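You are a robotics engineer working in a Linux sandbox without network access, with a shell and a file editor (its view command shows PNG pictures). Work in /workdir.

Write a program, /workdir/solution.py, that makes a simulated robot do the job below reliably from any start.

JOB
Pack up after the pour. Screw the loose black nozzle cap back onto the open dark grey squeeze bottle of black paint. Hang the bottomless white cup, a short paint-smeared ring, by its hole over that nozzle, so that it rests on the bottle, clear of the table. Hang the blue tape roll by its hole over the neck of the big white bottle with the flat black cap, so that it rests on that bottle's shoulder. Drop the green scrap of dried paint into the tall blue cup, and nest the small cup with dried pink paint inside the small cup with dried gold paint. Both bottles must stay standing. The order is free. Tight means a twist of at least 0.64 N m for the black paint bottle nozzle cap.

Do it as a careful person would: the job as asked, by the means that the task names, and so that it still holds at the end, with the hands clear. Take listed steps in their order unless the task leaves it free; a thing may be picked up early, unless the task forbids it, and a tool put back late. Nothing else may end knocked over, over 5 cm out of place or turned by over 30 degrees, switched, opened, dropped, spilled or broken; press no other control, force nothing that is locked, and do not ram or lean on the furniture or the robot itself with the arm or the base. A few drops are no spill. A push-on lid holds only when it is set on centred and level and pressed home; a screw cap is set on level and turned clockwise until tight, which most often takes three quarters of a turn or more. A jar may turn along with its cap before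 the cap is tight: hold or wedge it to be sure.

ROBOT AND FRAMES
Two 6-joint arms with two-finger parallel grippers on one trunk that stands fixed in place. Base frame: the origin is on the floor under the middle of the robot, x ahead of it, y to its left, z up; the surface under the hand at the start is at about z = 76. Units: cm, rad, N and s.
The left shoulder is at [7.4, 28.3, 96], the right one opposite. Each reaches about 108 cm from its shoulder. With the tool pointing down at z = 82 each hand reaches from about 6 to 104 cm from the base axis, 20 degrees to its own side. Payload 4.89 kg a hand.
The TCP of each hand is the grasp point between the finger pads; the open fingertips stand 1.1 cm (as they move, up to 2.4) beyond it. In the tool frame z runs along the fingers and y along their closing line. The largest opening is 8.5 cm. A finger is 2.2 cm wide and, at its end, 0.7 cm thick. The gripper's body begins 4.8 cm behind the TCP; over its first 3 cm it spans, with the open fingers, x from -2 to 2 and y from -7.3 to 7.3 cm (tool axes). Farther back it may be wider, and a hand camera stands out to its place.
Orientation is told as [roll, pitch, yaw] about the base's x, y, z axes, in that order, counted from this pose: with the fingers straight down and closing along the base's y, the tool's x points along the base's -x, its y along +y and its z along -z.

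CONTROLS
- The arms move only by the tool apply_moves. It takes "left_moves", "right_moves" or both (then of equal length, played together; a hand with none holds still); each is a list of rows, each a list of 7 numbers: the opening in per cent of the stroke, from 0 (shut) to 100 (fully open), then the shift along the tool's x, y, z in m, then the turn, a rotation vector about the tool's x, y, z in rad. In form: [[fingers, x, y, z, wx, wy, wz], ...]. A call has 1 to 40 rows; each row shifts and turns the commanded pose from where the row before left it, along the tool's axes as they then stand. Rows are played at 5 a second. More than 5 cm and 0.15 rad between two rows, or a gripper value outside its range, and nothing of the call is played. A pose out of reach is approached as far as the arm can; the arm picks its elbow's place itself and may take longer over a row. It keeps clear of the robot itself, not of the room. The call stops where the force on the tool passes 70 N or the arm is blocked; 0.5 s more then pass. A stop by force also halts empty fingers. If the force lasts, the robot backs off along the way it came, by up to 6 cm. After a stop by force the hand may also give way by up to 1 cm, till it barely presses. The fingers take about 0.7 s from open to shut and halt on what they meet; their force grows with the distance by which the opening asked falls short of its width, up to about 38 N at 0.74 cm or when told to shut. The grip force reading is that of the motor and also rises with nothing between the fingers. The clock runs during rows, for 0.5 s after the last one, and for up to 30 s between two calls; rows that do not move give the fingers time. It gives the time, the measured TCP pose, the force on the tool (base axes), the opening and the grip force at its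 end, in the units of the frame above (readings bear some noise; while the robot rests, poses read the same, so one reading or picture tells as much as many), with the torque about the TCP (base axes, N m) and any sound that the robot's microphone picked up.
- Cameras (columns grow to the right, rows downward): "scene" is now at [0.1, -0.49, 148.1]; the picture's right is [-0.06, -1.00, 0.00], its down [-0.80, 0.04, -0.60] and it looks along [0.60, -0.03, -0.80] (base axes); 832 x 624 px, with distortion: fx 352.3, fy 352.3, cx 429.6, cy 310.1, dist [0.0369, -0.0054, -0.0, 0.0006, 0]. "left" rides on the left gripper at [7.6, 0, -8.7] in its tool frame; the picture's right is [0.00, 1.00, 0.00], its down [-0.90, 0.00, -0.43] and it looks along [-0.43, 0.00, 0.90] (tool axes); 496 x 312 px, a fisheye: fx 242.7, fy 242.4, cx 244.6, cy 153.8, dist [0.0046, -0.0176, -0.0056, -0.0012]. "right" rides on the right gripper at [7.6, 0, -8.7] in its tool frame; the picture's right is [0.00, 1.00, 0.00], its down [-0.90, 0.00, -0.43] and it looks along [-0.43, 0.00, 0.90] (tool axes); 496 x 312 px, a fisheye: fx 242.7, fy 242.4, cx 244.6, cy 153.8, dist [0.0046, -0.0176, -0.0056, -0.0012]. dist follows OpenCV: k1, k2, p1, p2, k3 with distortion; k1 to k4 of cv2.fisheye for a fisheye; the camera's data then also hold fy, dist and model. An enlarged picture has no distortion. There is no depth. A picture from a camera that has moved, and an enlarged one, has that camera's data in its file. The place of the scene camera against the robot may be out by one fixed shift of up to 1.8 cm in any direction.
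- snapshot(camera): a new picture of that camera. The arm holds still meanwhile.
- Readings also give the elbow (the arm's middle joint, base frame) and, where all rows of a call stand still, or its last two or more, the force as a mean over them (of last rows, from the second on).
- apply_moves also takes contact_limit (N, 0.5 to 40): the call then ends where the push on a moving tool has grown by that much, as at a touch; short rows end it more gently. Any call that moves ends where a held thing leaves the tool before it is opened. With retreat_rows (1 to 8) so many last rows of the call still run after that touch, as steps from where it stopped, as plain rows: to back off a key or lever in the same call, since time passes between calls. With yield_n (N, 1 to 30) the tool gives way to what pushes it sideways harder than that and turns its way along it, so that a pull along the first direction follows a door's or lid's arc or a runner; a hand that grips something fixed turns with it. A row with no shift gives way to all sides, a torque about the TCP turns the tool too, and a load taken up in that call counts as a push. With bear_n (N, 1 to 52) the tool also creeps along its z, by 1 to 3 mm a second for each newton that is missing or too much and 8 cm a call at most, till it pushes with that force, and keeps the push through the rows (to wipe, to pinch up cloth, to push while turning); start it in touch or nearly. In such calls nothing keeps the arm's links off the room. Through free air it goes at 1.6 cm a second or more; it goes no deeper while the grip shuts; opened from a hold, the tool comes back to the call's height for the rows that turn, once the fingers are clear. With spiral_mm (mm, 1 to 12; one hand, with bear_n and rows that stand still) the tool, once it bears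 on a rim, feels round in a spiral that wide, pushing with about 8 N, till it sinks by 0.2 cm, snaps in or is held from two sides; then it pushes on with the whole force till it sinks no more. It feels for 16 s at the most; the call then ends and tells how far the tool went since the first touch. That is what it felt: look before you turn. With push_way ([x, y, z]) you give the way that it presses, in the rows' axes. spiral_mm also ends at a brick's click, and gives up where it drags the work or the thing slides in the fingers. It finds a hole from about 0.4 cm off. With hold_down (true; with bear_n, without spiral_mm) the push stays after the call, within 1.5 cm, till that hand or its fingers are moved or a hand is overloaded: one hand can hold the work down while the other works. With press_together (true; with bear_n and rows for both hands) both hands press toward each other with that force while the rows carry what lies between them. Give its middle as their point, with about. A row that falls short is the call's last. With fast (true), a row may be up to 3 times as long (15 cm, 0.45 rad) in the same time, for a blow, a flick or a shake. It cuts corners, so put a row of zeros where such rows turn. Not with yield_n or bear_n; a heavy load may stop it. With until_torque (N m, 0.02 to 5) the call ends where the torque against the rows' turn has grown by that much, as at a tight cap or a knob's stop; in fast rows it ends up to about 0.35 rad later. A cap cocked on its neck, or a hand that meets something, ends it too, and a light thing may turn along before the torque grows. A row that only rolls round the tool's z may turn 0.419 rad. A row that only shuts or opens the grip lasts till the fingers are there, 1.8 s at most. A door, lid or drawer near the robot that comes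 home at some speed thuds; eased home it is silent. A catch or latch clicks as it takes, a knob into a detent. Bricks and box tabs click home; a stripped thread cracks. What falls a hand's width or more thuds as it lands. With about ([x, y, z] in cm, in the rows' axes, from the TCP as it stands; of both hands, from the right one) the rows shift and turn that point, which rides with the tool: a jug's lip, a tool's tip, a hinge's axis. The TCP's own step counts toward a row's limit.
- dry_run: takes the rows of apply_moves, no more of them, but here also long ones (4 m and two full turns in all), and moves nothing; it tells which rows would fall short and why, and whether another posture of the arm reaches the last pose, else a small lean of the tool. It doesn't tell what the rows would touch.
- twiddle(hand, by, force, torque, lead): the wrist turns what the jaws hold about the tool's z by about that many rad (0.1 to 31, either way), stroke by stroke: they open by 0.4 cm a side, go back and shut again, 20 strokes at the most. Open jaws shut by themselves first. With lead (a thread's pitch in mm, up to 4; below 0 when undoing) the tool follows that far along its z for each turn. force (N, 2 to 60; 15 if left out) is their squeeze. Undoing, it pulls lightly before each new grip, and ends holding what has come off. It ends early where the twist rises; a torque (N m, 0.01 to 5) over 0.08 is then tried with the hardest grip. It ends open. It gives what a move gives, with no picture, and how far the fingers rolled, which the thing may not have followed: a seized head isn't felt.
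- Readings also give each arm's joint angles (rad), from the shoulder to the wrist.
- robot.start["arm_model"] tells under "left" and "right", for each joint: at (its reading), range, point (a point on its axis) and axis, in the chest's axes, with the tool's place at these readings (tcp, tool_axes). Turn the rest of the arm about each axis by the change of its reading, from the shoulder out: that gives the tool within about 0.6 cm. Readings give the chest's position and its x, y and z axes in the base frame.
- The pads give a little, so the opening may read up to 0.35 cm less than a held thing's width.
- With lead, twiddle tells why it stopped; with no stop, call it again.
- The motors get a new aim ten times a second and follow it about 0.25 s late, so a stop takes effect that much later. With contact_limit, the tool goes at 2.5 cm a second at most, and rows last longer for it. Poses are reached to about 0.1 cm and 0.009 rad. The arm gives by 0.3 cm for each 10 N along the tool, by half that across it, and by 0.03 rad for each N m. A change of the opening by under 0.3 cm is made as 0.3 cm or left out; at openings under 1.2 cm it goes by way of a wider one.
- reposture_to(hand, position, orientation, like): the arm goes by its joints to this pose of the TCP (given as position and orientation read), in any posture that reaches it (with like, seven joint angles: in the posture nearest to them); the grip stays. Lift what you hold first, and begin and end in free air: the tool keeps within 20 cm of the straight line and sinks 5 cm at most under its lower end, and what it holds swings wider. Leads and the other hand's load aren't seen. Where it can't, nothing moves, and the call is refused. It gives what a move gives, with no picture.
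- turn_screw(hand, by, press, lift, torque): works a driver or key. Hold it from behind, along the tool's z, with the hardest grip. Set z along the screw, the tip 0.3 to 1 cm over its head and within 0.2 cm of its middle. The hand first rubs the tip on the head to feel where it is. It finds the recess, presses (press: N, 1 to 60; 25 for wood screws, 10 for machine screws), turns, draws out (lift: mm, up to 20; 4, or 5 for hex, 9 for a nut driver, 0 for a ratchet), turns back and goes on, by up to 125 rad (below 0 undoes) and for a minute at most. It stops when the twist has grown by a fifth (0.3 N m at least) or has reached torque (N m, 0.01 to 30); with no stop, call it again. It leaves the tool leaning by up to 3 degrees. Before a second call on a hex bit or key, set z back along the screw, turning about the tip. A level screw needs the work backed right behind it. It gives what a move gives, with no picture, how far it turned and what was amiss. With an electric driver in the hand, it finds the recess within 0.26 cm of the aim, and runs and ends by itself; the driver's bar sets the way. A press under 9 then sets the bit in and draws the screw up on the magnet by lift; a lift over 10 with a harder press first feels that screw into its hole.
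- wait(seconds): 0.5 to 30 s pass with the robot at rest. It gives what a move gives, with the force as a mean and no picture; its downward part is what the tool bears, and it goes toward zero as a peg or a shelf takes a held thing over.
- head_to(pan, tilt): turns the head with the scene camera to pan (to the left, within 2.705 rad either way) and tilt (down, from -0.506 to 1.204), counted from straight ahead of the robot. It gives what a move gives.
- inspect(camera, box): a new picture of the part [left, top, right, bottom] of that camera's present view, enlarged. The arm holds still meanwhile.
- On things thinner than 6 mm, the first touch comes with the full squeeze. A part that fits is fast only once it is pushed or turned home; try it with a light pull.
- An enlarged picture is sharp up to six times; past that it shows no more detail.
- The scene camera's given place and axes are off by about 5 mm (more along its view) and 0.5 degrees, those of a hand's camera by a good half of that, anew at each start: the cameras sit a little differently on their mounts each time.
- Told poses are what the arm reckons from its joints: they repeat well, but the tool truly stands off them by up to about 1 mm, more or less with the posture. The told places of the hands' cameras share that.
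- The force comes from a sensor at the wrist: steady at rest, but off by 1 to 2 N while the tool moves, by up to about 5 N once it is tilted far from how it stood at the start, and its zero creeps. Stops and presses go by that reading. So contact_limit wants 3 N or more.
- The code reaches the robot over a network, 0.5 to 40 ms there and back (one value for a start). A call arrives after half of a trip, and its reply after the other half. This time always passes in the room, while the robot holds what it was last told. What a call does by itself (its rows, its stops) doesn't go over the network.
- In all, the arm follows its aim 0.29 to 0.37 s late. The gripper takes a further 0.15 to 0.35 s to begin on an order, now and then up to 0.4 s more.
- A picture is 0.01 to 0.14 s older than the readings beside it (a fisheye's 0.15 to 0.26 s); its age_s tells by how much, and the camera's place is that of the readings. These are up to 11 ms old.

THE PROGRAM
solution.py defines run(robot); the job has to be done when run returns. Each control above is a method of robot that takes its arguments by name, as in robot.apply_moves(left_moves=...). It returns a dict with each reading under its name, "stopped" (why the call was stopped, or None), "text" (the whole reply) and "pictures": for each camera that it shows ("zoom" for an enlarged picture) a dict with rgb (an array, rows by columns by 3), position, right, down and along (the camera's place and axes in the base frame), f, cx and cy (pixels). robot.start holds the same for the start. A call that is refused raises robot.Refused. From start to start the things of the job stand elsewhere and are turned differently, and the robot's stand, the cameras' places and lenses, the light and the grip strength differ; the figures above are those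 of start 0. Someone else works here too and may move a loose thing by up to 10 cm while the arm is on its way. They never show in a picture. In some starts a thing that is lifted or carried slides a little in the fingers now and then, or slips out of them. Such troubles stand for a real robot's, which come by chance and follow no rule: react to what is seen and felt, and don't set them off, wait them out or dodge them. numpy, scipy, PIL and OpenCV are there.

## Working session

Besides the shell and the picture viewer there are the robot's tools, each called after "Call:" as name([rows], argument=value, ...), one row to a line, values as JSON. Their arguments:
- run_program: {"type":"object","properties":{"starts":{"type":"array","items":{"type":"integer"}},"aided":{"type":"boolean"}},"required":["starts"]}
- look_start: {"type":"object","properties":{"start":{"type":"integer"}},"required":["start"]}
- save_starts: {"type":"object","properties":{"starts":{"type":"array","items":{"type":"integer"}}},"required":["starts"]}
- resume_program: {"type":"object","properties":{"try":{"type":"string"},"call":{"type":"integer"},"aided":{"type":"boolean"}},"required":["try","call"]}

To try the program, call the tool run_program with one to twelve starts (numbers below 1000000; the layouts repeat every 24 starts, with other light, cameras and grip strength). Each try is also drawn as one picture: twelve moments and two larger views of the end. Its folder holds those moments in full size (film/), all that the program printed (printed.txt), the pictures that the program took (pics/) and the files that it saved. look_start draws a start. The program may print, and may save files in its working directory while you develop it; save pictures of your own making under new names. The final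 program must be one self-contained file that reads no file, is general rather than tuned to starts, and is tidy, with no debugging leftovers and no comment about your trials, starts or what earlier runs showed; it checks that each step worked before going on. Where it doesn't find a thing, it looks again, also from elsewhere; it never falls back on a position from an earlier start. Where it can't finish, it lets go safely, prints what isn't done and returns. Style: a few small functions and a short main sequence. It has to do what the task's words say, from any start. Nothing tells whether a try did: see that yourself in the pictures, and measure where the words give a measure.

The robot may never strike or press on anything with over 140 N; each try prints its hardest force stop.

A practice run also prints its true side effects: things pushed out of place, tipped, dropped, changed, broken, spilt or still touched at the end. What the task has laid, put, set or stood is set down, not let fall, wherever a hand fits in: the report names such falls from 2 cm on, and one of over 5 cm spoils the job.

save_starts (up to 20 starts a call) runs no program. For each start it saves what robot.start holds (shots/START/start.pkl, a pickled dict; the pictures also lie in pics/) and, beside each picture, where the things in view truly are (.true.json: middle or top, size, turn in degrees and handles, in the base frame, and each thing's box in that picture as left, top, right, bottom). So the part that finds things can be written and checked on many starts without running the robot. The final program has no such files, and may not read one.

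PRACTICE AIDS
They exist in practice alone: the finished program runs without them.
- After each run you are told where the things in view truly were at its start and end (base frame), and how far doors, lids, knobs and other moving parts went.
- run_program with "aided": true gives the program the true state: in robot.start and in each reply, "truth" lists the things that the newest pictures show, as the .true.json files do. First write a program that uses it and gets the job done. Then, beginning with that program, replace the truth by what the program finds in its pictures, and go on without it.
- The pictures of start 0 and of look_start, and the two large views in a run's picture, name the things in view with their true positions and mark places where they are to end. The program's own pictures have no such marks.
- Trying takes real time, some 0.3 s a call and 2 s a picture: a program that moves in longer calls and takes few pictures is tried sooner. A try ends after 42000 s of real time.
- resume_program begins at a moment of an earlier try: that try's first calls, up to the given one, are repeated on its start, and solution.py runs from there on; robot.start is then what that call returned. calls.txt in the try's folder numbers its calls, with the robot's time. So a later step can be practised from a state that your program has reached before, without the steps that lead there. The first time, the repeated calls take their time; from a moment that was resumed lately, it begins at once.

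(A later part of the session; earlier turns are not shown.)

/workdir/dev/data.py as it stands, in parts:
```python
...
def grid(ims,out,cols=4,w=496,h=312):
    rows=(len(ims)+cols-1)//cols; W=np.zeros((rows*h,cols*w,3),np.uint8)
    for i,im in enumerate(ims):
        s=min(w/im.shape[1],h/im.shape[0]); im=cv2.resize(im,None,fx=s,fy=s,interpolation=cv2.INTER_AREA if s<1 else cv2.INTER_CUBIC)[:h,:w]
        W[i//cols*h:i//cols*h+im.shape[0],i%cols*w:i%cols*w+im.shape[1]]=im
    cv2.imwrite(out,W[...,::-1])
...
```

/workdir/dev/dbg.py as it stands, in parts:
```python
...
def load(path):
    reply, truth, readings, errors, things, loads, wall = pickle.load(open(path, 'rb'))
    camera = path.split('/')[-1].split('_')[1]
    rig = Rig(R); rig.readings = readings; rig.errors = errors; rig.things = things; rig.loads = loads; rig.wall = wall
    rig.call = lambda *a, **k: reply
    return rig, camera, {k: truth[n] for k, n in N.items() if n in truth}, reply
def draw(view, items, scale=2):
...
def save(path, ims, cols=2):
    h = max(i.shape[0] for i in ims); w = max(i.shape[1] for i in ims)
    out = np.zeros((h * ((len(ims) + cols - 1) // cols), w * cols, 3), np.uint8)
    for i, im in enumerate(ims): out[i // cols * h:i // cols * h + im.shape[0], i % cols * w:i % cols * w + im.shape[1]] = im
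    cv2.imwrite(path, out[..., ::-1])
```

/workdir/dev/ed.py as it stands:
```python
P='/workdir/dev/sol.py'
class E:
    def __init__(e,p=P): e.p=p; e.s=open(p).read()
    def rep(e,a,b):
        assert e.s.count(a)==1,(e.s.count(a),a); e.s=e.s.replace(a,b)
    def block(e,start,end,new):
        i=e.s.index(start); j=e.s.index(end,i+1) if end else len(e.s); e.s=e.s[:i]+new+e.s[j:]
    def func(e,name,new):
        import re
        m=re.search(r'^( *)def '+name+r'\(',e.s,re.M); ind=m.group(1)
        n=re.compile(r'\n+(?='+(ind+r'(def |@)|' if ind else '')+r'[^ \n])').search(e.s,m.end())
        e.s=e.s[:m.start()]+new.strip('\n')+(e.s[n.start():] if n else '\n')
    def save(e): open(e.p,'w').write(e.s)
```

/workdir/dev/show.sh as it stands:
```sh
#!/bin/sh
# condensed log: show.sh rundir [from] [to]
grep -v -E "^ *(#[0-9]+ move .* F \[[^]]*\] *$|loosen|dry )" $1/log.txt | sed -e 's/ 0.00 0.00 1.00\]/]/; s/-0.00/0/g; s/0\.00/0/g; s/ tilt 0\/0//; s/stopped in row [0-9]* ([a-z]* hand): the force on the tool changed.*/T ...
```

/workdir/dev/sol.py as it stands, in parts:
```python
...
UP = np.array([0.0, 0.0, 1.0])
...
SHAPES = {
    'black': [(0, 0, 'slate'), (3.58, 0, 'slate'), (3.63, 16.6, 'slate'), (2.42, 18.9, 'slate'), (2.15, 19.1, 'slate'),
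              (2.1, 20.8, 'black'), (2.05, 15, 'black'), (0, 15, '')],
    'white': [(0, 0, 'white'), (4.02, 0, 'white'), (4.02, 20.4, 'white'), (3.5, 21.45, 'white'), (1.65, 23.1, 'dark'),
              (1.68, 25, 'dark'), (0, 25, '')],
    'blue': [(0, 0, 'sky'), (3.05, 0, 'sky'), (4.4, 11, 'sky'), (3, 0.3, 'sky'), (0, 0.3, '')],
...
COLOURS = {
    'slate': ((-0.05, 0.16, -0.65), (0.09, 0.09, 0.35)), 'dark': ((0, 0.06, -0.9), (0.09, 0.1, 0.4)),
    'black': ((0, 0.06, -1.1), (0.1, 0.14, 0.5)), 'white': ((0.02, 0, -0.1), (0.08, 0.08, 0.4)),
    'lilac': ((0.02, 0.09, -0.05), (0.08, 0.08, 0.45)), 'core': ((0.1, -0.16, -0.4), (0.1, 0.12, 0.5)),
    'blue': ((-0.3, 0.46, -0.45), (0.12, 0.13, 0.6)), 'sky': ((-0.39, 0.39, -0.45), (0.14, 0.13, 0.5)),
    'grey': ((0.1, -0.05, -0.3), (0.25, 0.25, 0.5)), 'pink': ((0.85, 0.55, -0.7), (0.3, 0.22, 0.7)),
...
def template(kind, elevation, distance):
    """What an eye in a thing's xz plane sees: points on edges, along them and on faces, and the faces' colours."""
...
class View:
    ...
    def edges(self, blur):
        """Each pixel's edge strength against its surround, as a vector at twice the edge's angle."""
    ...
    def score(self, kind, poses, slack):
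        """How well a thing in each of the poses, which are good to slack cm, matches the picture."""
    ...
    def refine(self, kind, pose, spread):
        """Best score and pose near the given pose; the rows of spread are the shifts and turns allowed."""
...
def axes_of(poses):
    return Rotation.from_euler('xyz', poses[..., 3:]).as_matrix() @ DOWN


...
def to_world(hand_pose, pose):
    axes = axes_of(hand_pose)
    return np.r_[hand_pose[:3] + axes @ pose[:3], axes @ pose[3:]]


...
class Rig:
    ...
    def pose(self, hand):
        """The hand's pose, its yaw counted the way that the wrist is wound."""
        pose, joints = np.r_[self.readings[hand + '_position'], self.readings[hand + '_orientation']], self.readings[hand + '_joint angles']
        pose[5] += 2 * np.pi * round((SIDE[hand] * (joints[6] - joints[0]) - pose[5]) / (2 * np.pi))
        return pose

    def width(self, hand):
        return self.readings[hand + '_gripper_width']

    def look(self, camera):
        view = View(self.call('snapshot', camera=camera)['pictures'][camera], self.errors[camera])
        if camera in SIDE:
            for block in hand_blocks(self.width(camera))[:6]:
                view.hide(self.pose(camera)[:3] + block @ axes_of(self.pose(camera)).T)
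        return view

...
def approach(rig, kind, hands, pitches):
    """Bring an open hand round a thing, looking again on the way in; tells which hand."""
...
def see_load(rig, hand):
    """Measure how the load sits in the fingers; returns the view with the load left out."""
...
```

Call:
run_program(starts=[1,2,3,4,5,6], aided=true)

```text
start 1: the program crashed; ended at 412 s after 238 calls; force stops 0; side effects: none; picture: runs/016_start1/film.png
truly, at the start (base frame, cm): black paint bottle middle [50.0, 15.0, 86.4], turned -90.0 degrees; bottomless plastic cup middle [95.0, 15.0, 86.8], turned -90.0 degrees; masking tape middle [45.0, -22.0, 77.2], turned -90.0 degrees; bottle of titanium white acrylic middle [52.0, -5.0, 88.4], turned -90.0 degrees; dried paint skin middle [38.9, 26.9, 76.6], turned 0.0 degrees; blue rinsing cup middle [52.0, 30.0, 81.5], turned -90.0 degrees; used cup with dried pink paint middle [39.0, 7.0, 79.0], turned -90.0 degrees; used cup with dried gold paint middle [39.0, -7.0, 79.0], turned -90.0 degrees; titanium white acrylic cap middle [52.0, -5.0, 100.3], turned -90.0 degrees; black paint bottle nozzle cap middle [49.0, 43.0, 78.3], turned -90.0 degrees
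truly, at the end (base frame, cm): black paint bottle middle [50.0, 15.0, 86.4], turned -90.0 degrees; bottomless plastic cup middle [36.3, 35.9, 77.9], turned -30.0 degrees; masking tape middle [52.0, -4.9, 98.2], turned -75.0 degrees; bottle of titanium white acrylic middle [52.0, -5.0, 88.4], turned -90.0 degrees; blue rinsing cup middle [52.0, 30.0, 81.5], turned -90.0 degrees; used cup with dried pink paint middle [37.3, -6.7, 81.1], turned -112.0 degrees; used cup with dried gold paint middle [37.3, -6.7, 79.0], turned -80.0 degrees; black paint bottle nozzle cap middle [50.0, 15.0, 97.9], turned 21.0 degrees
truly, parts that move: paint spinner turns from 0 (shut) to 360 (open) degrees: -0 at the start, -0 to -0 on the way, 0 at the end
t of the cap.
Traceback (most recent call last):
  File "solution.py", line 914, in run
    try: _run0(robot)
         ~~~~~^^^^^^^
  File "solution.py", line 844, in run
    if GOALS[kind].base not in undone and bring(rig, kind):
                                          ~~~~~^^^^^^^^^^^
  File "solution.py", line 874, in g
    try: r = fn(*a, **k)
             ~~^^^^^^^^^
  File "solution.py", line 828, in bring
    shift(rig, kind)
    ~~~~~^^^^^^^^^^^
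  File "solution.py", line 814, in shift
    hand = pick(rig, kind)
  File "solution.py", line 874, in g
    try: r = fn(*a, **k)
             ~~^^^^^^^^^
  File "solution.py", line 659, in pick
    hand = approach(rig, kind, hands, pitches)
  File "solution.py", line 874, in g
    try: r = fn(*a, **k)
             ~~^^^^^^^^^
  File "solution.py", line 642, in approach
    score, seen = loosen(view, kind, relocate(rig, view, kind))
                  ~~~~~~^^^^^^^^^^^^^^^^^^^^^^^^^^^^^^^^^^^^^^^
  File "solution.py", line 874, in g
    try: r = fn(*a, **k)
             ~~^^^^^^^^^
  File "solution.py", line 305, in loosen
    loose = best_of(view.refine(kind, match[1], np.diag([0.3, 0.3, 0.5, 0.12, 0.12, 0.12])) for _ in range(2))
  File "solution.py", line 259, in best_of
    return max(matches, key=lambda match: match[0], default=(0, None))
  File "solution.py", line 305, in <genexpr>
    loose = best_of(view.refine(kind, match[1], np.diag([0.3, 0.3, 0.5, 0.12, 0.12, 0.12])) for _ in range(2))
                    ~~~~~~~~~~~^^^^^^^^^^^^^^^^^^^^^^^^^^^^^^^^^^^^^^^^^^^^^^^^^^^^^^^^^^^^
  File "solution.py", line 243, in refine
    scores = self.score(kind, poses, slack)
  File "solution.py", line 233, in score
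    scores[rows] = self.match(middle[rows, None] + points @ frames[rows], count, colours, self.edges(blur))
                   ~~~~~~~~~~^^^^^^^^^^^^^^^^^^^^^^^^^^^^^^^^^^^^^^^^^^^^^^^^^^^^^^^^^^^^^^^^^^^^^^^^^^^^^^
  File "solution.py", line 217, in match
    miss = cv2.remap(self.colour, u[:, 2 * count:], v[:, 2 * count:], cv2.INTER_NEAREST) - colours[:, 0]
           ~~~~~~~~~^^^^^^^^^^^^^^^^^^^^^^^^^^^^^^^^^^^^^^^^^^^^^^^^^^^^^^^^^^^^^^^^^^^^
cv2.error: OpenCV(4.12.0) /io/opencv/modules/imgproc/src/imgwarp.cpp:1703: error: (-215:Assertion failed) !_map1.empty() in function 'remap'

start 2: the program ran to its end; ended at 360 s after 218 calls; force stops 0; side effects: none; picture: runs/016_start2/film.png
truly, at the start (base frame, cm): black paint bottle middle [45.0, 5.0, 86.4], turned -90.0 degrees; bottomless plastic cup middle [90.0, 5.0, 86.8], turned -90.0 degrees; masking tape middle [40.0, -32.0, 77.2], turned -90.0 degrees; bottle of titanium white acrylic middle [47.0, -15.0, 88.4], turned -90.0 degrees; dried paint skin middle [33.9, 16.9, 76.6], turned 0.0 degrees; blue rinsing cup middle [47.0, 20.0, 81.5], turned -90.0 degrees; used cup with dried pink paint middle [34.0, -3.0, 79.0], turned -90.0 degrees; used cup with dried gold paint middle [34.0, -17.0, 79.0], turned -90.0 degrees; titanium white acrylic cap middle [47.0, -15.0, 100.3], turned -90.0 degrees
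truly, at the end (base frame, cm): black paint bottle middle [45.0, 5.0, 86.4], turned -90.0 degrees; bottomless plastic cup middle [45.0, 5.0, 96.0], turned -90.0 degrees; masking tape middle [47.0, -15.0, 97.9], turned -60.0 degrees; bottle of titanium white acrylic middle [47.0, -15.0, 88.4], turned -90.0 degrees; dried paint skin middle [47.2, 19.8, 77.0], turned 73.0 degrees; blue rinsing cup middle [47.0, 20.0, 81.5], turned -90.0 degrees; used cup with dried pink paint middle [33.6, -17.3, 81.1], turned -122.0 degrees; used cup with dried gold paint middle [33.6, -17.3, 79.0], turned -94.0 degrees; titanium white acrylic cap middle [47.0, -15.0, 100.3], turned -90.0 degrees; white mixing cup middle [65.0, -61.0, 80.8], turned -90.0 degrees
truly, parts that move: paint spinner turns from 0 (shut) to 360 (open) degrees: -0 at the start, -0 to -0 on the way, 0 at the end
All done.

start 3: the program crashed; ended at 307 s after 178 calls; force stops 0; side effects: open cup is still touched; picture: runs/016_start3/film.png
truly, at the start (base frame, cm): black paint bottle middle [40.0, 15.0, 86.4], turned -90.0 degrees; bottomless plastic cup middle [85.0, 15.0, 86.8], turned -90.0 degrees; masking tape middle [35.0, -22.0, 77.2], turned -90.0 degrees; bottle of titanium white acrylic middle [42.0, -5.0, 88.4], turned -90.0 degrees; dried paint skin middle [28.9, 26.9, 76.6], turned 0.0 degrees; blue rinsing cup middle [42.0, 30.0, 81.5], turned -90.0 degrees; used cup with dried pink paint middle [29.0, 7.0, 79.0], turned -90.0 degrees; used cup with dried gold paint middle [29.0, -7.0, 79.0], turned -90.0 degrees; titanium white acrylic cap middle [42.0, -5.0, 100.3], turned -90.0 degrees; black paint bottle nozzle cap middle [39.0, 43.0, 78.3], turned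 -90.0 degrees
truly, at the end (base frame, cm): black paint bottle middle [39.9, 14.9, 86.4], turned -91.0 degrees; bottomless plastic cup middle [41.7, 14.0, 104.6], turned -108.0 degrees; masking tape middle [42.0, -5.0, 98.2], turned -74.0 degrees; bottle of titanium white acrylic middle [42.0, -5.0, 88.4], turned -90.0 degrees; dried paint skin middle [41.1, 30.0, 77.1], turned 77.0 degrees; blue rinsing cup middle [41.8, 30.0, 81.5], turned -90.0 degrees; used cup with dried pink paint middle [28.7, -6.0, 81.1], turned -140.0 degrees; used cup with dried gold paint middle [28.7, -6.0, 79.0], turned -89.0 degrees; black paint bottle nozzle cap middle [39.9, 14.9, 97.9], turned -44.0 degrees; titanium white acrylic cap middle [42.0, -5.0, 100.3], turned -90.0 degrees; white mixing cup middle [60.0, -51.0, 80.8], turned -90.0 degrees; wooden stir stick middle [58.0, -62.0, 76.1], turned -8.0 degrees; wooden stir stick middle [59.0, -66.0, 76.1], turned 5.0 degrees
truly, parts that move: paint spinner turns from 0 (shut) to 360 (open) degrees: -0 at the start, -0 to -0 on the way, 0 at the end
Trouble with the pink: lost sight of the gold.
Traceback (most recent call last):
  File "solution.py", line 914, in run
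    try: _run0(robot)
         ~~~~~^^^^^^^
  File "solution.py", line 844, in run
    if GOALS[kind].base not in undone and bring(rig, kind):
                                          ~~~~~^^^^^^^^^^^
  File "solution.py", line 874, in g
    try: r = fn(*a, **k)
             ~~^^^^^^^^^
  File "solution.py", line 828, in bring
    shift(rig, kind)
    ~~~~~^^^^^^^^^^^
  File "solution.py", line 817, in shift
    return deliver(rig, hand)
  File "solution.py", line 874, in g
    try: r = fn(*a, **k)
             ~~^^^^^^^^^
  File "solution.py", line 713, in deliver
    view = see_load(rig, hand)
  File "solution.py", line 874, in g
    try: r = fn(*a, **k)
             ~~^^^^^^^^^
  File "solution.py", line 680, in see_load
    score, pose = best_of(view.refine(kind, pose, size * spread) for size in (0.3, 1, 1.5))
                  ~~~~~~~^^^^^^^^^^^^^^^^^^^^^^^^^^^^^^^^^^^^^^^^^^^^^^^^^^^^^^^^^^^^^^^^^^
  File "solution.py", line 259, in best_of
    return max(matches, key=lambda match: match[0], default=(0, None))
  File "solution.py", line 680, in <genexpr>
    score, pose = best_of(view.refine(kind, pose, size * spread) for size in (0.3, 1, 1.5))
                          ~~~~~~~~~~~^^^^^^^^^^^^^^^^^^^^^^^^^^^
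  File "solution.py", line 243, in refine
    scores = self.score(kind, poses, slack)
  File "solution.py", line 233, in score
    scores[rows] = self.match(middle[rows, None] + points @ frames[rows], count, colours, self.edges(blur))
                   ~~~~~~~~~~^^^^^^^^^^^^^^^^^^^^^^^^^^^^^^^^^^^^^^^^^^^^^^^^^^^^^^^^^^^^^^^^^^^^^^^^^^^^^^
  File "solution.py", line 217, in match
    miss = cv2.remap(self.colour, u[:, 2 * count:], v[:, 2 * count:], cv2.INTER_NEAREST) - colours[:, 0]
           ~~~~~~~~~^^^^^^^^^^^^^^^^^^^^^^^^^^^^^^^^^^^^^^^^^^^^^^^^^^^^^^^^^^^^^^^^^^^^
cv2.error: OpenCV(4.12.0) /io/opencv/modules/imgproc/src/imgwarp.cpp:1703: error: (-215:Assertion failed) !_map1.empty() in function 'remap'

start 4: the program crashed; ended at 464 s after 248 calls; force stops 0; side effects: open cup is still touched; picture: runs/016_start4/film.png
truly, at the start (base frame, cm): black paint bottle middle [50.0, 0.0, 86.4], turned -90.0 degrees; bottomless plastic cup middle [95.0, 0.0, 86.8], turned -90.0 degrees; masking tape middle [45.0, -37.0, 77.2], turned -90.0 degrees; bottle of titanium white acrylic middle [52.0, -20.0, 88.4], turned -90.0 degrees; dried paint skin middle [38.9, 11.9, 76.6], turned 0.0 degrees; blue rinsing cup middle [52.0, 15.0, 81.5], turned -90.0 degrees; used cup with dried pink paint middle [39.0, -8.0, 79.0], turned -90.0 degrees; used cup with dried gold paint middle [39.0, -22.0, 79.0], turned -90.0 degrees; titanium white acrylic cap middle [52.0, -20.0, 100.3], turned -90.0 degrees; black paint bottle nozzle cap middle [49.0, 28.0, 78.3], turned -90.0 degrees
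truly, at the end (base frame, cm): black paint bottle middle [50.0, 0.0, 86.4], turned -91.0 degrees; bottomless plastic cup middle [52.2, 1.4, 104.4], turned -91.0 degrees; masking tape middle [51.9, -20.0, 98.2], turned -75.0 degrees; bottle of titanium white acrylic middle [52.0, -20.0, 88.4], turned -90.0 degrees; dried paint skin middle [52.5, 14.9, 77.3], turned 103.0 degrees; blue rinsing cup middle [52.0, 15.0, 81.5], turned -90.0 degrees; used cup with dried pink paint middle [38.7, -22.2, 81.1], turned -112.0 degrees; used cup with dried gold paint middle [38.7, -22.1, 79.0], turned -87.0 degrees; black paint bottle nozzle cap middle [50.0, 0.0, 97.9], turned -25.0 degrees; titanium white acrylic cap middle [52.0, -20.0, 100.3], turned -90.0 degrees
truly, parts that move: paint spinner turns from 0 (shut) to 360 (open) degrees: -0 at the start, -0 to 0.6 on the way, 0.5 at the end
Trouble with the ring: the ring is not seen in the fingers.
Traceback (most recent call last):
  File "solution.py", line 914, in run
    try: _run0(robot)
         ~~~~~^^^^^^^
  File "solution.py", line 844, in run
    if GOALS[kind].base not in undone and bring(rig, kind):
                                          ~~~~~^^^^^^^^^^^
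  File "solution.py", line 874, in g
    try: r = fn(*a, **k)
             ~~^^^^^^^^^
  File "solution.py", line 828, in bring
    shift(rig, kind)
    ~~~~~^^^^^^^^^^^
  File "solution.py", line 817, in shift
    return deliver(rig, hand)
  File "solution.py", line 874, in g
    try: r = fn(*a, **k)
             ~~^^^^^^^^^
  File "solution.py", line 713, in deliver
    view = see_load(rig, hand)
  File "solution.py", line 874, in g
    try: r = fn(*a, **k)
             ~~^^^^^^^^^
  File "solution.py", line 680, in see_load
    score, pose = best_of(view.refine(kind, pose, size * spread) for size in (0.3, 1, 1.5))
                  ~~~~~~~^^^^^^^^^^^^^^^^^^^^^^^^^^^^^^^^^^^^^^^^^^^^^^^^^^^^^^^^^^^^^^^^^^
  File "solution.py", line 259, in best_of
    return max(matches, key=lambda match: match[0], default=(0, None))
  File "solution.py", line 680, in <genexpr>
    score, pose = best_of(view.refine(kind, pose, size * spread) for size in (0.3, 1, 1.5))
                          ~~~~~~~~~~~^^^^^^^^^^^^^^^^^^^^^^^^^^^
  File "solution.py", line 243, in refine
    scores = self.score(kind, poses, slack)
  File "solution.py", line 233, in score
    scores[rows] = self.match(middle[rows, None] + points @ frames[rows], count, colours, self.edges(blur))
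                   ~~~~~~~~~~^^^^^^^^^^^^^^^^^^^^^^^^^^^^^^^^^^^^^^^^^^^^^^^^^^^^^^^^^^^^^^^^^^^^^^^^^^^^^^
  File "solution.py", line 217, in match
    miss = cv2.remap(self.colour, u[:, 2 * count:], v[:, 2 * count:], cv2.INTER_NEAREST) - colours[:, 0]
           ~~~~~~~~~^^^^^^^^^^^^^^^^^^^^^^^^^^^^^^^^^^^^^^^^^^^^^^^^^^^^^^^^^^^^^^^^^^^^
cv2.error: OpenCV(4.12.0) /io/opencv/modules/imgproc/src/imgwarp.cpp:1703: error: (-215:Assertion failed) !_map1.empty() in function 'remap'

start 5: the program ran to its end; ended at 360 s after 208 calls; force stops 0; side effects: none; picture: runs/016_start5/film.png
truly, at the start (base frame, cm): black paint bottle middle [40.0, 10.0, 86.4], turned -90.0 degrees; bottomless plastic cup middle [85.0, 10.0, 86.8], turned -90.0 degrees; masking tape middle [35.0, -27.0, 77.2], turned -90.0 degrees; bottle of titanium white acrylic middle [42.0, -10.0, 88.4], turned -90.0 degrees; dried paint skin middle [28.9, 21.9, 76.6], turned 0.0 degrees; blue rinsing cup middle [42.0, 25.0, 81.5], turned -90.0 degrees; used cup with dried pink paint middle [29.0, 2.0, 79.0], turned -90.0 degrees; used cup with dried gold paint middle [29.0, -12.0, 79.0], turned -90.0 degrees; titanium white acrylic cap middle [42.0, -10.0, 100.3], turned -90.0 degrees; black paint bottle nozzle cap middle [39.0, 38.0, 78.3], turned -90.0 degrees
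truly, at the end (base frame, cm): black paint bottle middle [40.0, 9.9, 86.4], turned -91.0 degrees; bottomless plastic cup middle [40.0, 9.9, 96.1], turned -87.0 degrees; masking tape middle [42.0, -10.0, 98.2], turned -74.0 degrees; bottle of titanium white acrylic middle [42.0, -10.0, 88.4], turned -90.0 degrees; dried paint skin middle [42.4, 24.9, 77.0], turned 98.0 degrees; blue rinsing cup middle [42.0, 25.0, 81.5], turned -90.0 degrees; used cup with dried pink paint middle [28.9, -11.5, 81.2], turned -105.0 degrees; used cup with dried gold paint middle [28.9, -11.5, 79.0], turned -92.0 degrees; white mixing cup middle [60.0, -56.0, 80.8], turned -90.0 degrees; titanium white acrylic cap middle [42.0, -10.0, 100.3], turned -90.0 degrees; wooden stir stick middle [58.0, -67.0, 76.1], turned -8.0 degrees
truly, parts that move: paint spinner turns from 0 (shut) to 360 (open) degrees: -0 at the start, -0 to -0 on the way, -0 at the end
Trouble with the pink: lost sight of the gold.
All done.

start 6: the program ran to its end; ended at 310 s after 183 calls; force stops 0; side effects: none; picture: runs/016_start6/film.png
truly, at the start (base frame, cm): black paint bottle middle [40.0, 10.0, 86.4], turned -90.0 degrees; bottomless plastic cup middle [85.0, 10.0, 86.8], turned -90.0 degrees; masking tape middle [35.0, -27.0, 77.2], turned -90.0 degrees; bottle of titanium white acrylic middle [42.0, -10.0, 88.4], turned -90.0 degrees; dried paint skin middle [28.9, 21.9, 76.6], turned 0.0 degrees; blue rinsing cup middle [42.0, 25.0, 81.5], turned -90.0 degrees; used cup with dried pink paint middle [29.0, 2.0, 79.0], turned -90.0 degrees; used cup with dried gold paint middle [29.0, -12.0, 79.0], turned -90.0 degrees; titanium white acrylic cap middle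 [42.0, -10.0, 100.3], turned -90.0 degrees
truly, at the end (base frame, cm): black paint bottle middle [40.0, 10.0, 86.4], turned -90.0 degrees; bottomless plastic cup middle [40.0, 10.0, 96.0], turned -105.0 degrees; masking tape middle [42.0, -10.0, 98.2], turned -75.0 degrees; bottle of titanium white acrylic middle [42.0, -10.0, 88.4], turned -90.0 degrees; dried paint skin middle [42.1, 24.9, 77.6], turned 76.0 degrees; blue rinsing cup middle [42.1, 24.9, 81.5], turned -91.0 degrees; used cup with dried pink paint middle [27.3, -10.9, 81.1], turned -142.0 degrees; used cup with dried gold paint middle [27.3, -10.9, 79.0], turned -89.0 degrees; white mixing cup middle [60.0, -56.0, 80.8], turned -90.0 degrees; titanium white acrylic cap middle [42.0, -10.0, 100.3], turned -90.0 degrees; wooden stir stick middle [58.0, -67.0, 76.1], turned -8.0 degrees
truly, parts that move: paint spinner turns from 0 (shut) to 360 (open) degrees: -0 at the start, -0 to -0 on the way, 0 at the end
All done.
```

```bash
cd /workdir; for s in 1 3 6; do echo "== $s"; dev/show.sh runs/016_start$s 1 1000 | sed -n '/^bring (pink/,/^bring (tape/p' | grep -v "choose\|approach\|survey\|-> \|pick (" | cut -c1-130; done
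```

```text
== 1
bring (pink) #91 t=191
    hunt pink (0.54,[39.10 7.05 78.95]) ERR [0.10 0.05 -0.05]
      track pink 1 (0.59,[39.07 6.82 78.95]) ERR [0.07 -0.18 -0.05]
      track pink 1 (0.60,[39.06 6.94 78.95]) ERR [0.06 -0.06 -0.05]
      track pink 1 (0.60,[39.01 6.82 78.95]) ERR [0.01 -0.18 -0.05]
    #102 fingers left [39.03 6.78 83.04 0 -0.01 -0.52] w 5.96 8.6 F [0.5, 1.0, 2.3] 
  deliver (left) #103 t=209
    see_load (left) #105 t=211
      held [-1.82 0.08 5.63 0.26 0.01 -0.97] ERR [1.45 -1.35 -1.59] tilt 15/0
    track gold 1 (0.57,[38.95 -7.30 78.97]) ERR [-0.05 -0.30 -0.03]
    #109 move left [38.75 -7.23 87.58 0 0.26 -0.79] w 5.96 8.7 F [0.4, 0.7, -0.1] TOUCH
    let_go (left,7.50) #109 t=217
      #110 fingers left [38.71 -7.21 87.63 0 0.27 -0.79] w 7.56 0.1 F [-0.1, 0.3, 0.1] 
  arrived (pink) #111 t=220
    track pink 0.8 (0.50,[37.96 -6.42 81.00]) ERR [0.06 -0.12 -0.10] tilt 0/1
      track pink 1 (0.61,[38.14 -6.22 81.00]) ERR [0.24 0.08 -0.10] tilt 0/1
      track pink 1 (0.58,[38.07 -6.21 81.00]) ERR [0.17 0.09 -0.10] tilt 0/1
      track pink 1 (0.54,[38.12 -6.17 81.00]) ERR [0.22 0.13 -0.10] tilt 0/1
    #123 fingers right [38.06 -6.11 84.97 0 0 0.52] w 5.96 9.0 F [0.0, 0.3, 0.1] 
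  deliver (right) #124 t=240
    see_load (right) #126 t=242
      held [-1.54 -0.20 5.32 0.27 0.02 -0.96] ERR [1.53 0.70 -1.36] tilt 16/1
    track gold 1 (0.67,[38.02 -6.22 78.97]) ERR [0.12 -0.02 -0.03]
    #130 move right [37.87 -6.07 87.42 0 0.28 0.52] w 5.92 8.1 F [-0.9, -0.6, 0.2] TOUCH
    see_load (right) #133 t=252
      held [-1.96 0.26 5.84 0.27 -0.06 -0.96] ERR [0.17 1.72 -2.51] tilt 3/19
    track gold 1 (0.13,[37.25 -6.51 78.97]) ERR [-0.05 -0.01 -0.03]
    track gold 11 (0.13,[48.24 -4.74 78.97]) ERR [10.94 1.76 -0.03]
    !! deliver Trouble('lost sight of the gold')
  free_hands () #134 t=252
    put_down (right) #136 t=255
      let_go (right,7.50) #139 t=261
        #140 fingers right [36.65 7.65 85.22 0 0.27 0.53] w 7.52 0.1 F [-0.3, -0.7, 0.3] 
    #142 fingers right [36.63 7.63 93.20 0 0.27 0.53] w 8.52 0.0 F [-0.6, -0.7, -0.5] 
  arrived (pink) #144 t=275
    track pink 0.8 (0,None) 
    track pink 2 (0.13,[40.60 -5.43 81.70 0.76 0.42 0.50]) ERR [5.20 -12.23 2.70] tilt 60/0
    hunt pink (0.53,[35.44 6.77 78.95]) ERR [0.04 -0.03 -0.05]
      track pink 1 (0.59,[35.34 6.66 78.95]) ERR [-0.06 -0.14 -0.05]
      track pink 1 (0.58,[35.40 6.74 78.95]) ERR [0 -0.06 -0.05]
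      track pink 1 (0.61,[35.41 6.61 78.95]) ERR [0.01 -0.19 -0.05]
    #156 fingers left [35.39 6.62 83.06 0 0 -0.53] w 5.96 9.3 F [0.4, 0.8, 2.9] 
  deliver (left) #157 t=291
    see_load (left) #159 t=294
      held [-0.05 -0.06 4.13 -0.01 -0.01 -1.00] ERR [0.02 -0.21 -0.14] tilt 1/0
    track gold 1 (0.70,[37.32 -6.89 78.97]) ERR [0.02 -0.39 -0.03]
    let_go (left,7.50) #163 t=300
      #164 fingers left [37.34 -6.76 85.15 0 -0.01 -0.79] w 7.56 0.1 F [-0.1, 0.9, 0.8] 
  arrived (pink) #165 t=303
    track pink 0.8 (0.44,[36.78 -6.91 81.00]) ERR [-0.52 -0.21 -0.10]
bring (tape) #168 t=308
== 3
bring (pink) #80 t=168
    hunt pink (0.56,[28.98 7.15 78.95]) ERR [-0.02 0.15 -0.05]
      track pink 1 (0.61,[29.13 7.09 78.95]) ERR [0.13 0.09 -0.05]
      track pink 1 (0.65,[29.15 7.01 78.95]) ERR [0.15 0.01 -0.05]
      track pink 1 (0.59,[29.09 6.87 78.95]) ERR [0.09 -0.13 -0.05]
    #91 fingers left [29.09 6.82 83.05 0.01 0.01 -0.79] w 5.91 9.0 F [0.0, 0.4, 2.7] 
  deliver (left) #92 t=185
    see_load (left) #94 t=188
      held [-1.44 -0.06 5.32 0.24 0.04 -0.97] ERR [1.11 -1.10 -1.28] tilt 14/0
    track gold 1 (0.56,[28.98 -7.12 78.97]) ERR [-0.02 -0.12 -0.03]
    #98 move left [28.94 -6.94 87.52 0 0.24 -0.79] w 5.91 8.5 F [0.4, 0.3, 0.0] TOUCH
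    see_load (left) #101 t=197
      held [-1.50 -0.16 5.37 0.24 0.03 -0.97] ERR [0.28 -1.24 -1.75] tilt 2/15
    track gold 1 (0.15,[28.92 -6.95 78.97]) ERR [-0.08 0.05 -0.03]
    track gold 11 (0.26,[39.35 -4.69 78.97]) ERR [10.35 2.31 -0.03]
    !! deliver Trouble('lost sight of the gold')
  free_hands () #102 t=197
    put_down (left) #104 t=200
      let_go (left,7.50) #107 t=208
        #108 fingers left [27.01 28.10 84.59 -0.01 0.24 0] w 7.53 0.0 F [-0.3, -0.4, 0.6] 
    #110 fingers left [26.90 28.12 92.58 -0.01 0.24 0] w 8.53 0.1 F [-0.1, 0.2, -0.7] 
  arrived (pink) #112 t=218
    track pink 0.8 (0.04,[28.11 -6.88 81.00]) ERR [2.11 -34.88 2.00]
    track pink 2 (0.12,[30.20 -4.24 84.30 0.83 0.23 0.50]) ERR [4.20 -32.24 5.30] tilt 60/0
    hunt pink (0.57,[26.02 28.25 78.95]) ERR [0.02 0.25 -0.05]
      track pink 1 (0.66,[25.95 28.11 78.95]) ERR [-0.05 0.11 -0.05]
      track pink 1 (0.63,[26.02 28.10 78.95]) ERR [0.02 0.10 -0.05]
      track pink 1 (0.56,[26.06 27.99 78.95]) ERR [0.06 -0.01 -0.05]
    #124 fingers left [26.40 28.08 82.96 0 0.26 0.27] w 5.97 8.8 F [-0.4, -0.3, 2.9] 
  deliver (left) #125 t=233
    see_load (left) #127 t=237
      held [-1.17 -0.04 4.14 0.41 0.01 -0.91] ERR [0.10 -0.46 -0.34] tilt 9/0
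    track gold 1 (0.56,[29.00 -6.98 78.97]) ERR [0 0.02 -0.03]
    let_go (left,7.50) #131 t=242
      #132 fingers left [29.15 -7.63 85.27 0 0.43 -1.31] w 7.56 0.0 F [0.5, 1.0, 0.2] 
  arrived (pink) #133 t=245
    track pink 0.8 (0.51,[28.44 -6.04 81.00]) ERR [-0.26 -0.04 -0.10] tilt 0/1
bring (tape) #136 t=251
== 6
bring (pink) #80 t=171
    hunt pink (0.55,[29.14 1.91 78.95]) ERR [0.14 -0.09 -0.05]
      track pink 1 (0.60,[29.11 1.90 78.95]) ERR [0.11 -0.10 -0.05]
      track pink 1 (0,None) 
      track pink 11 (0.52,[35.38 -1.00 78.95]) ERR [-1.02 0.50 -0.05]
      track pink 1 (0.64,[36.57 -1.58 78.95]) ERR [0.17 -0.08 -0.05]
      track pink 1 (0.60,[36.63 -1.64 78.95]) ERR [0.23 -0.14 -0.05]
      track pink 1 (0.58,[36.56 -1.54 78.95]) ERR [0.16 -0.04 -0.05]
      track pink 1 (0.55,[36.55 -1.54 78.95]) ERR [0.15 -0.04 -0.05]
    #103 fingers left [36.57 -1.51 83.03 -0.01 0 -0.27] w 5.89 7.9 F [0.0, 1.1, 2.9] 
  deliver (left) #104 t=200
    see_load (left) #106 t=204
      held [-1.94 0.38 5.68 0.29 -0.11 -0.95] ERR [1.36 -1.60 -1.72] tilt 18/0
    track gold 1 (0.63,[28.95 -12.05 78.97]) ERR [-0.05 -0.05 -0.03]
    #110 move left [28.52 -12.05 87.42 -0.01 0.30 -1.04] w 5.89 7.5 F [-0.8, 0.4, 0.3] TOUCH
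    let_go (left,7.50) #110 t=210
      #111 fingers left [28.52 -12.05 87.42 -0.01 0.30 -1.04] w 7.53 0.0 F [-0.8, 0.3, 0.1] 
  arrived (pink) #112 t=213
    track pink 0.8 (0.54,[27.42 -10.91 81.00]) ERR [-0.08 -0.21 -0.10]
      track pink 1 (0.57,[27.62 -10.56 81.00]) ERR [0.12 0.14 -0.10]
      track pink 1 (0.59,[27.55 -10.66 81.00]) ERR [0.05 0.04 -0.10]
      track pink 1 (0.57,[27.57 -10.64 81.00]) ERR [0.07 0.06 -0.10]
    #124 fingers right [27.56 -10.66 84.95 0 0.01 0.52] w 5.91 10.1 F [0.6, 0.4, 0.0] 
  deliver (right) #125 t=232
    see_load (right) #127 t=234
      held [-0.09 0.01 4.29 -0.01 0 -1.00] ERR [0.17 0.16 -0.31] tilt 1/0
    track gold 1 (0.73,[27.52 -10.79 78.97]) ERR [0.02 -0.09 -0.03]
    see_load (right) #130 t=236
      held [-0.05 -0.01 4.29 -0.01 0.01 -1.00] ERR [0.20 0.13 -0.34] tilt 1/1
    track gold 1 (0.71,[27.46 -10.80 78.97]) ERR [-0.04 -0.10 -0.03]
    let_go (right,7.50) #134 t=242
      #135 fingers right [27.34 -10.87 85.25 0 -0.01 0.52] w 7.53 0.1 F [0.4, 0.3, 0.9] 
  arrived (pink) #136 t=245
    track pink 0.8 (0.56,[27.28 -11.07 81.00]) ERR [-0.02 -0.17 -0.10]
bring (tape) #139 t=249
```

```bash
cd /workdir && cat > /tmp/a.py <<'EOF'
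import sys; sys.path.insert(0,'/workdir/dev')
from dbg import *
ims=[]
fs=['runs/016_start1/c106_left_see_load.pkl','runs/016_start6/c107_left_see_load.pkl',sorted(glob.glob('runs/016_start6/c*see_load.pkl'))[-1],sorted(glob.glob('runs/016_start3/c*see_load.pkl'))[-1]]
for f in fs:
    rig,cam,T,_=load(f); v=rig.look(cam); kind,held=rig.loads[cam]
    p=to_world(rig.pose(cam),held); print(f,kind,held.round(2),T[kind]['centre'],T[kind]['tilt'],p.round(2),v.score(kind,p[None],0.03))
    it=[(kind,np.r_[T[kind]['centre'],UP],(0,255,0))]
    ims.append(draw(v,it,2)[60:624,200:800])
save('/tmp/o.png',ims,2)
EOF
python /tmp/a.py
```

```text
runs/016_start1/c106_left_see_load.pkl pink [ 0.06  0.03  4.09 -0.    0.   -1.  ] [40.9, -9.1, 88.9] 0 [ 4.099e+01 -9.160e+00  8.886e+01  1.000e-02 -0.000e+00  1.000e+00] [0.43635815]
runs/016_start6/c107_left_see_load.pkl pink [-0.   -0.01  4.08  0.   -0.   -1.  ] [30.5, -14.7, 89.1] 0 [ 3.056e+01 -1.481e+01  8.898e+01 -0.000e+00 -1.000e-02  1.000e+00] [0.43261883]
runs/016_start6/c175_left_see_load.pkl ring [-0.01 -0.01  0.86 -0.02  0.   -1.  ] [42.2, 8.1, 103.7] 1 [ 42.16   8.08 103.97   0.    -0.     1.  ] [0.20934758]
runs/016_start3/c178_left_see_load.pkl ring [-0.56 -0.07  1.96 -0.01  0.03 -1.  ] [41.7, 14.0, 104.6] 21 [4.2330e+01 1.3550e+01 1.0399e+02 2.0000e-02 2.0000e-02 1.0000e+00] [0.0743571]
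```

View /tmp/o.png

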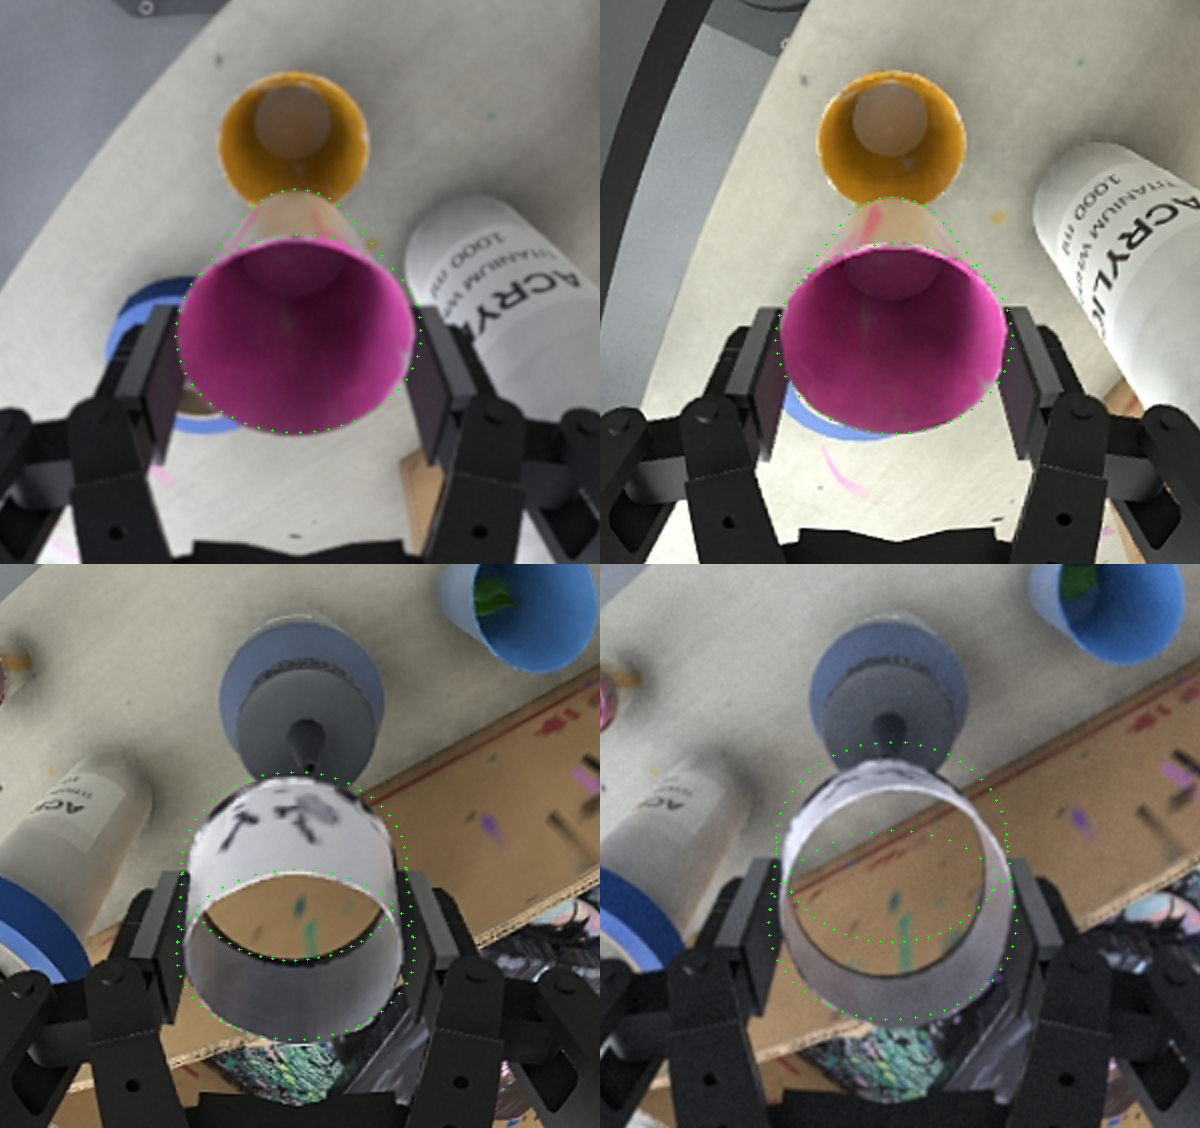

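```bash
cd /workdir && cat > /tmp/edit.py <<'EOF'
import sys; sys.path.insert(0,'/workdir/dev')
from ed import E
e=E()
e.rep("np.linspace(-1, 1, 10)","np.linspace(-1, 1, 23)")
e.rep("""    hit = np.isfinite(share)
    points = np.vstack([edges[:, :3], edges[:, :3] + 0.1 * edges[:, 3:], eye + share[hit, None] * (grid[hit] - eye)])
    return points.astype(np.float32), len(edges), np.float32([COLOURS[SHAPES[kind][i][2]] for i in face[hit]])""",
"""    hit = np.flatnonzero(np.isfinite(share))
    hit = hit[::len(hit) // 64 + 1]
    points = np.vstack([edges[:, :3], edges[:, :3] + 0.1 * edges[:, 3:], eye + share[hit, None] * (grid[hit] - eye)])
    colours = np.float32([COLOURS[point[2]] for point in SHAPES[kind][:-1]])
    return points.astype(np.float32), len(edges), colours[face[hit]]""")
e.rep("""        miss = cv2.remap(self.colour, u[:, 2 * count:], v[:, 2 * count:], cv2.INTER_NEAREST) - colours[:, 0]""",
"""        miss = cv2.remap(self.colour, u, v, cv2.INTER_NEAREST)[:, 2 * count:] - colours[:, 0]""")
e.rep("def score(self, kind, poses, slack):","def score(self, kind, poses, slack, squeeze=np.eye(3)):")
e.rep("frames = np.float32(np.stack([np.cross(side, axis), side, axis], 1))","frames = np.float32(np.stack([np.cross(side, axis), side, axis], 1) @ squeeze)")
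e.rep("def refine(self, kind, pose, spread):","def refine(self, kind, pose, spread, squeeze=np.eye(3)):")
e.rep("scores = self.score(kind, poses, slack)\n            best","scores = self.score(kind, poses, slack, squeeze)\n            best")
e.save()
EOF
python /tmp/edit.py; cat > /tmp/a.py <<'EOF'
import sys; sys.path.insert(0,'/workdir/dev')
from dbg import *
kind=sys.argv[1]
V=[]
for f in sorted(glob.glob('runs/01[56]_*/c*see_load.pkl')+glob.glob('runs/016_*/c*approach.pkl')):
    rig,cam,T,_=load(f)
    if kind not in T or T[kind]['tilt']>1: continue
    t=np.r_[T[kind]['centre'],UP]
    if np.linalg.norm(t[:3]-rig.pose(cam)[:3])>9: continue
    if 'see_load' in f and rig.loads[cam][0]!=kind: continue
    V.append((f,rig.look(cam),t,rig.width(cam) if 'see_load' in f else 99,axes_of(rig.pose(cam))[:,1]))
print(len(V),sum(v[3]<9 for v in V))
if kind=='pink':
    prof=lambda p:[(0,0,'grey'),(p[0],0,'grey'),(p[1],p[2]-.15,'grey'),(p[3],p[2],'pink'),(2.05,.2,'pink'),(0,.2,'')]
    p=np.array([2.15,3.0,5.9,3.08,6.1])
else:
    prof=lambda p:[(p[0],0,'lilac'),(p[1],p[5],'lilac'),(p[3],p[2],'lilac'),(p[1]-.05,p[5],'lilac'),(p[0],0,'')]
    p=np.array([3.35,3.25,3.75,2.77,6.25,.3])
g=np.stack(np.meshgrid(*[np.arange(-.2,.21,.1)]*3),-1).reshape(-1,3)
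def ev(p,show=False):
    sol.SHAPES[kind]=prof(p); template.cache_clear(); out=[]
    for f,v,t,w,y in V:
        S=np.eye(3)-(1-min(1,w/p[4]))*np.outer(y,y)
        P=t+np.c_[g,0*g]; s=v.score(kind,P,0.03,S); 
        P=P[s.argmax()]+np.c_[g,0*g]/4; s=v.score(kind,P,0.03,S); out.append(s.max())
        if show and w<9: print(f[-36:],w,round(s.max(),2),(P[s.argmax()]-t)[:3].round(2))
    out=np.array(out); h=np.array([v[3]<9 for v in V])
    if show: print(out[h].mean(),out[~h].mean())
    return out[h].mean()+out[~h].mean()
b=ev(p); print(b)
for st in (.1,.05):
    for rep in range(2):
        for i in range(len(p)):
            for d in (st,-st):
                while True:
                    q=p.copy(); q[i]+=d
                    s=ev(q)
                    if s>b+2e-3: p,b=q,s
                    else: break
    print(p.round(2),b)
ev(p,True)
EOF
python /tmp/a.py pink > /tmp/p.txt & python /tmp/a.py ring > /tmp/r.txt; wait; cat /tmp/p.txt /tmp/r.txt
```

```text
44 14
1.163546821616945
[2.25 3.   5.9  3.08 6.1 ] 1.171094202427637
[2.2  3.   5.95 3.08 6.1 ] 1.1803785119737897
ns/015_start0/c094_left_see_load.pkl 5.92 0.54 [ 0.   -0.25 -0.15]
ns/016_start1/c106_left_see_load.pkl 5.96 0.55 [ 0.12 -0.22 -0.15]
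s/016_start1/c127_right_see_load.pkl 5.92 0.61 [ 0.05  0.07 -0.15]
ns/016_start1/c160_left_see_load.pkl 5.96 0.57 [ 0.   -0.22 -0.15]
s/016_start2/c095_right_see_load.pkl 5.92 0.59 [ 0.2   0.12 -0.25]
s/016_start2/c150_right_see_load.pkl 5.92 0.6 [ 0.2  0.1 -0.2]
ns/016_start3/c095_left_see_load.pkl 5.91 0.54 [ 0.12 -0.12 -0.15]
ns/016_start3/c128_left_see_load.pkl 5.97 0.55 [0.02 0.03 0.03]
s/016_start4/c095_right_see_load.pkl 5.91 0.56 [ 0.1   0.08 -0.25]
ns/016_start5/c110_left_see_load.pkl 5.96 0.59 [ 0.12 -0.17 -0.15]
ns/016_start5/c143_left_see_load.pkl 5.92 0.55 [ 0.02 -0.17 -0.25]
ns/016_start6/c107_left_see_load.pkl 5.89 0.57 [ 0.08 -0.2  -0.2 ]
s/016_start6/c128_right_see_load.pkl 5.91 0.61 [ 0.1   0.12 -0.15]
s/016_start6/c131_right_see_load.pkl 5.91 0.57 [ 0.1   0.07 -0.2 ]
0.5725425992693219 0.6078359127044678
22 7
0.9691363570236025
[3.35 3.25 3.75 2.77 6.35 0.2 ] 0.9751228037334625
[3.35 3.25 3.75 2.72 6.35 0.1 ] 0.9872458968843734
ns/015_start0/c267_left_see_load.pkl 5.71 0.48 [-0.1  -0.03  0.23]
ns/016_start1/c204_left_see_load.pkl 5.68 0.43 [-0.05 -0.05  0.23]
ns/016_start2/c198_left_see_load.pkl 5.67 0.39 [ 0.02 -0.02 -0.25]
s/016_start4/c183_right_see_load.pkl 5.71 0.41 [ 0.1  -0.05 -0.05]
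s/016_start4/c248_right_see_load.pkl 5.68 0.5 [ 0.2   0.02 -0.25]
ns/016_start5/c187_left_see_load.pkl 5.7 0.47 [0.05 0.12 0.2 ]
ns/016_start6/c175_left_see_load.pkl 5.64 0.44 [-0.02 -0.03  0.1 ]
0.44509353382246836 0.542152363061905
```

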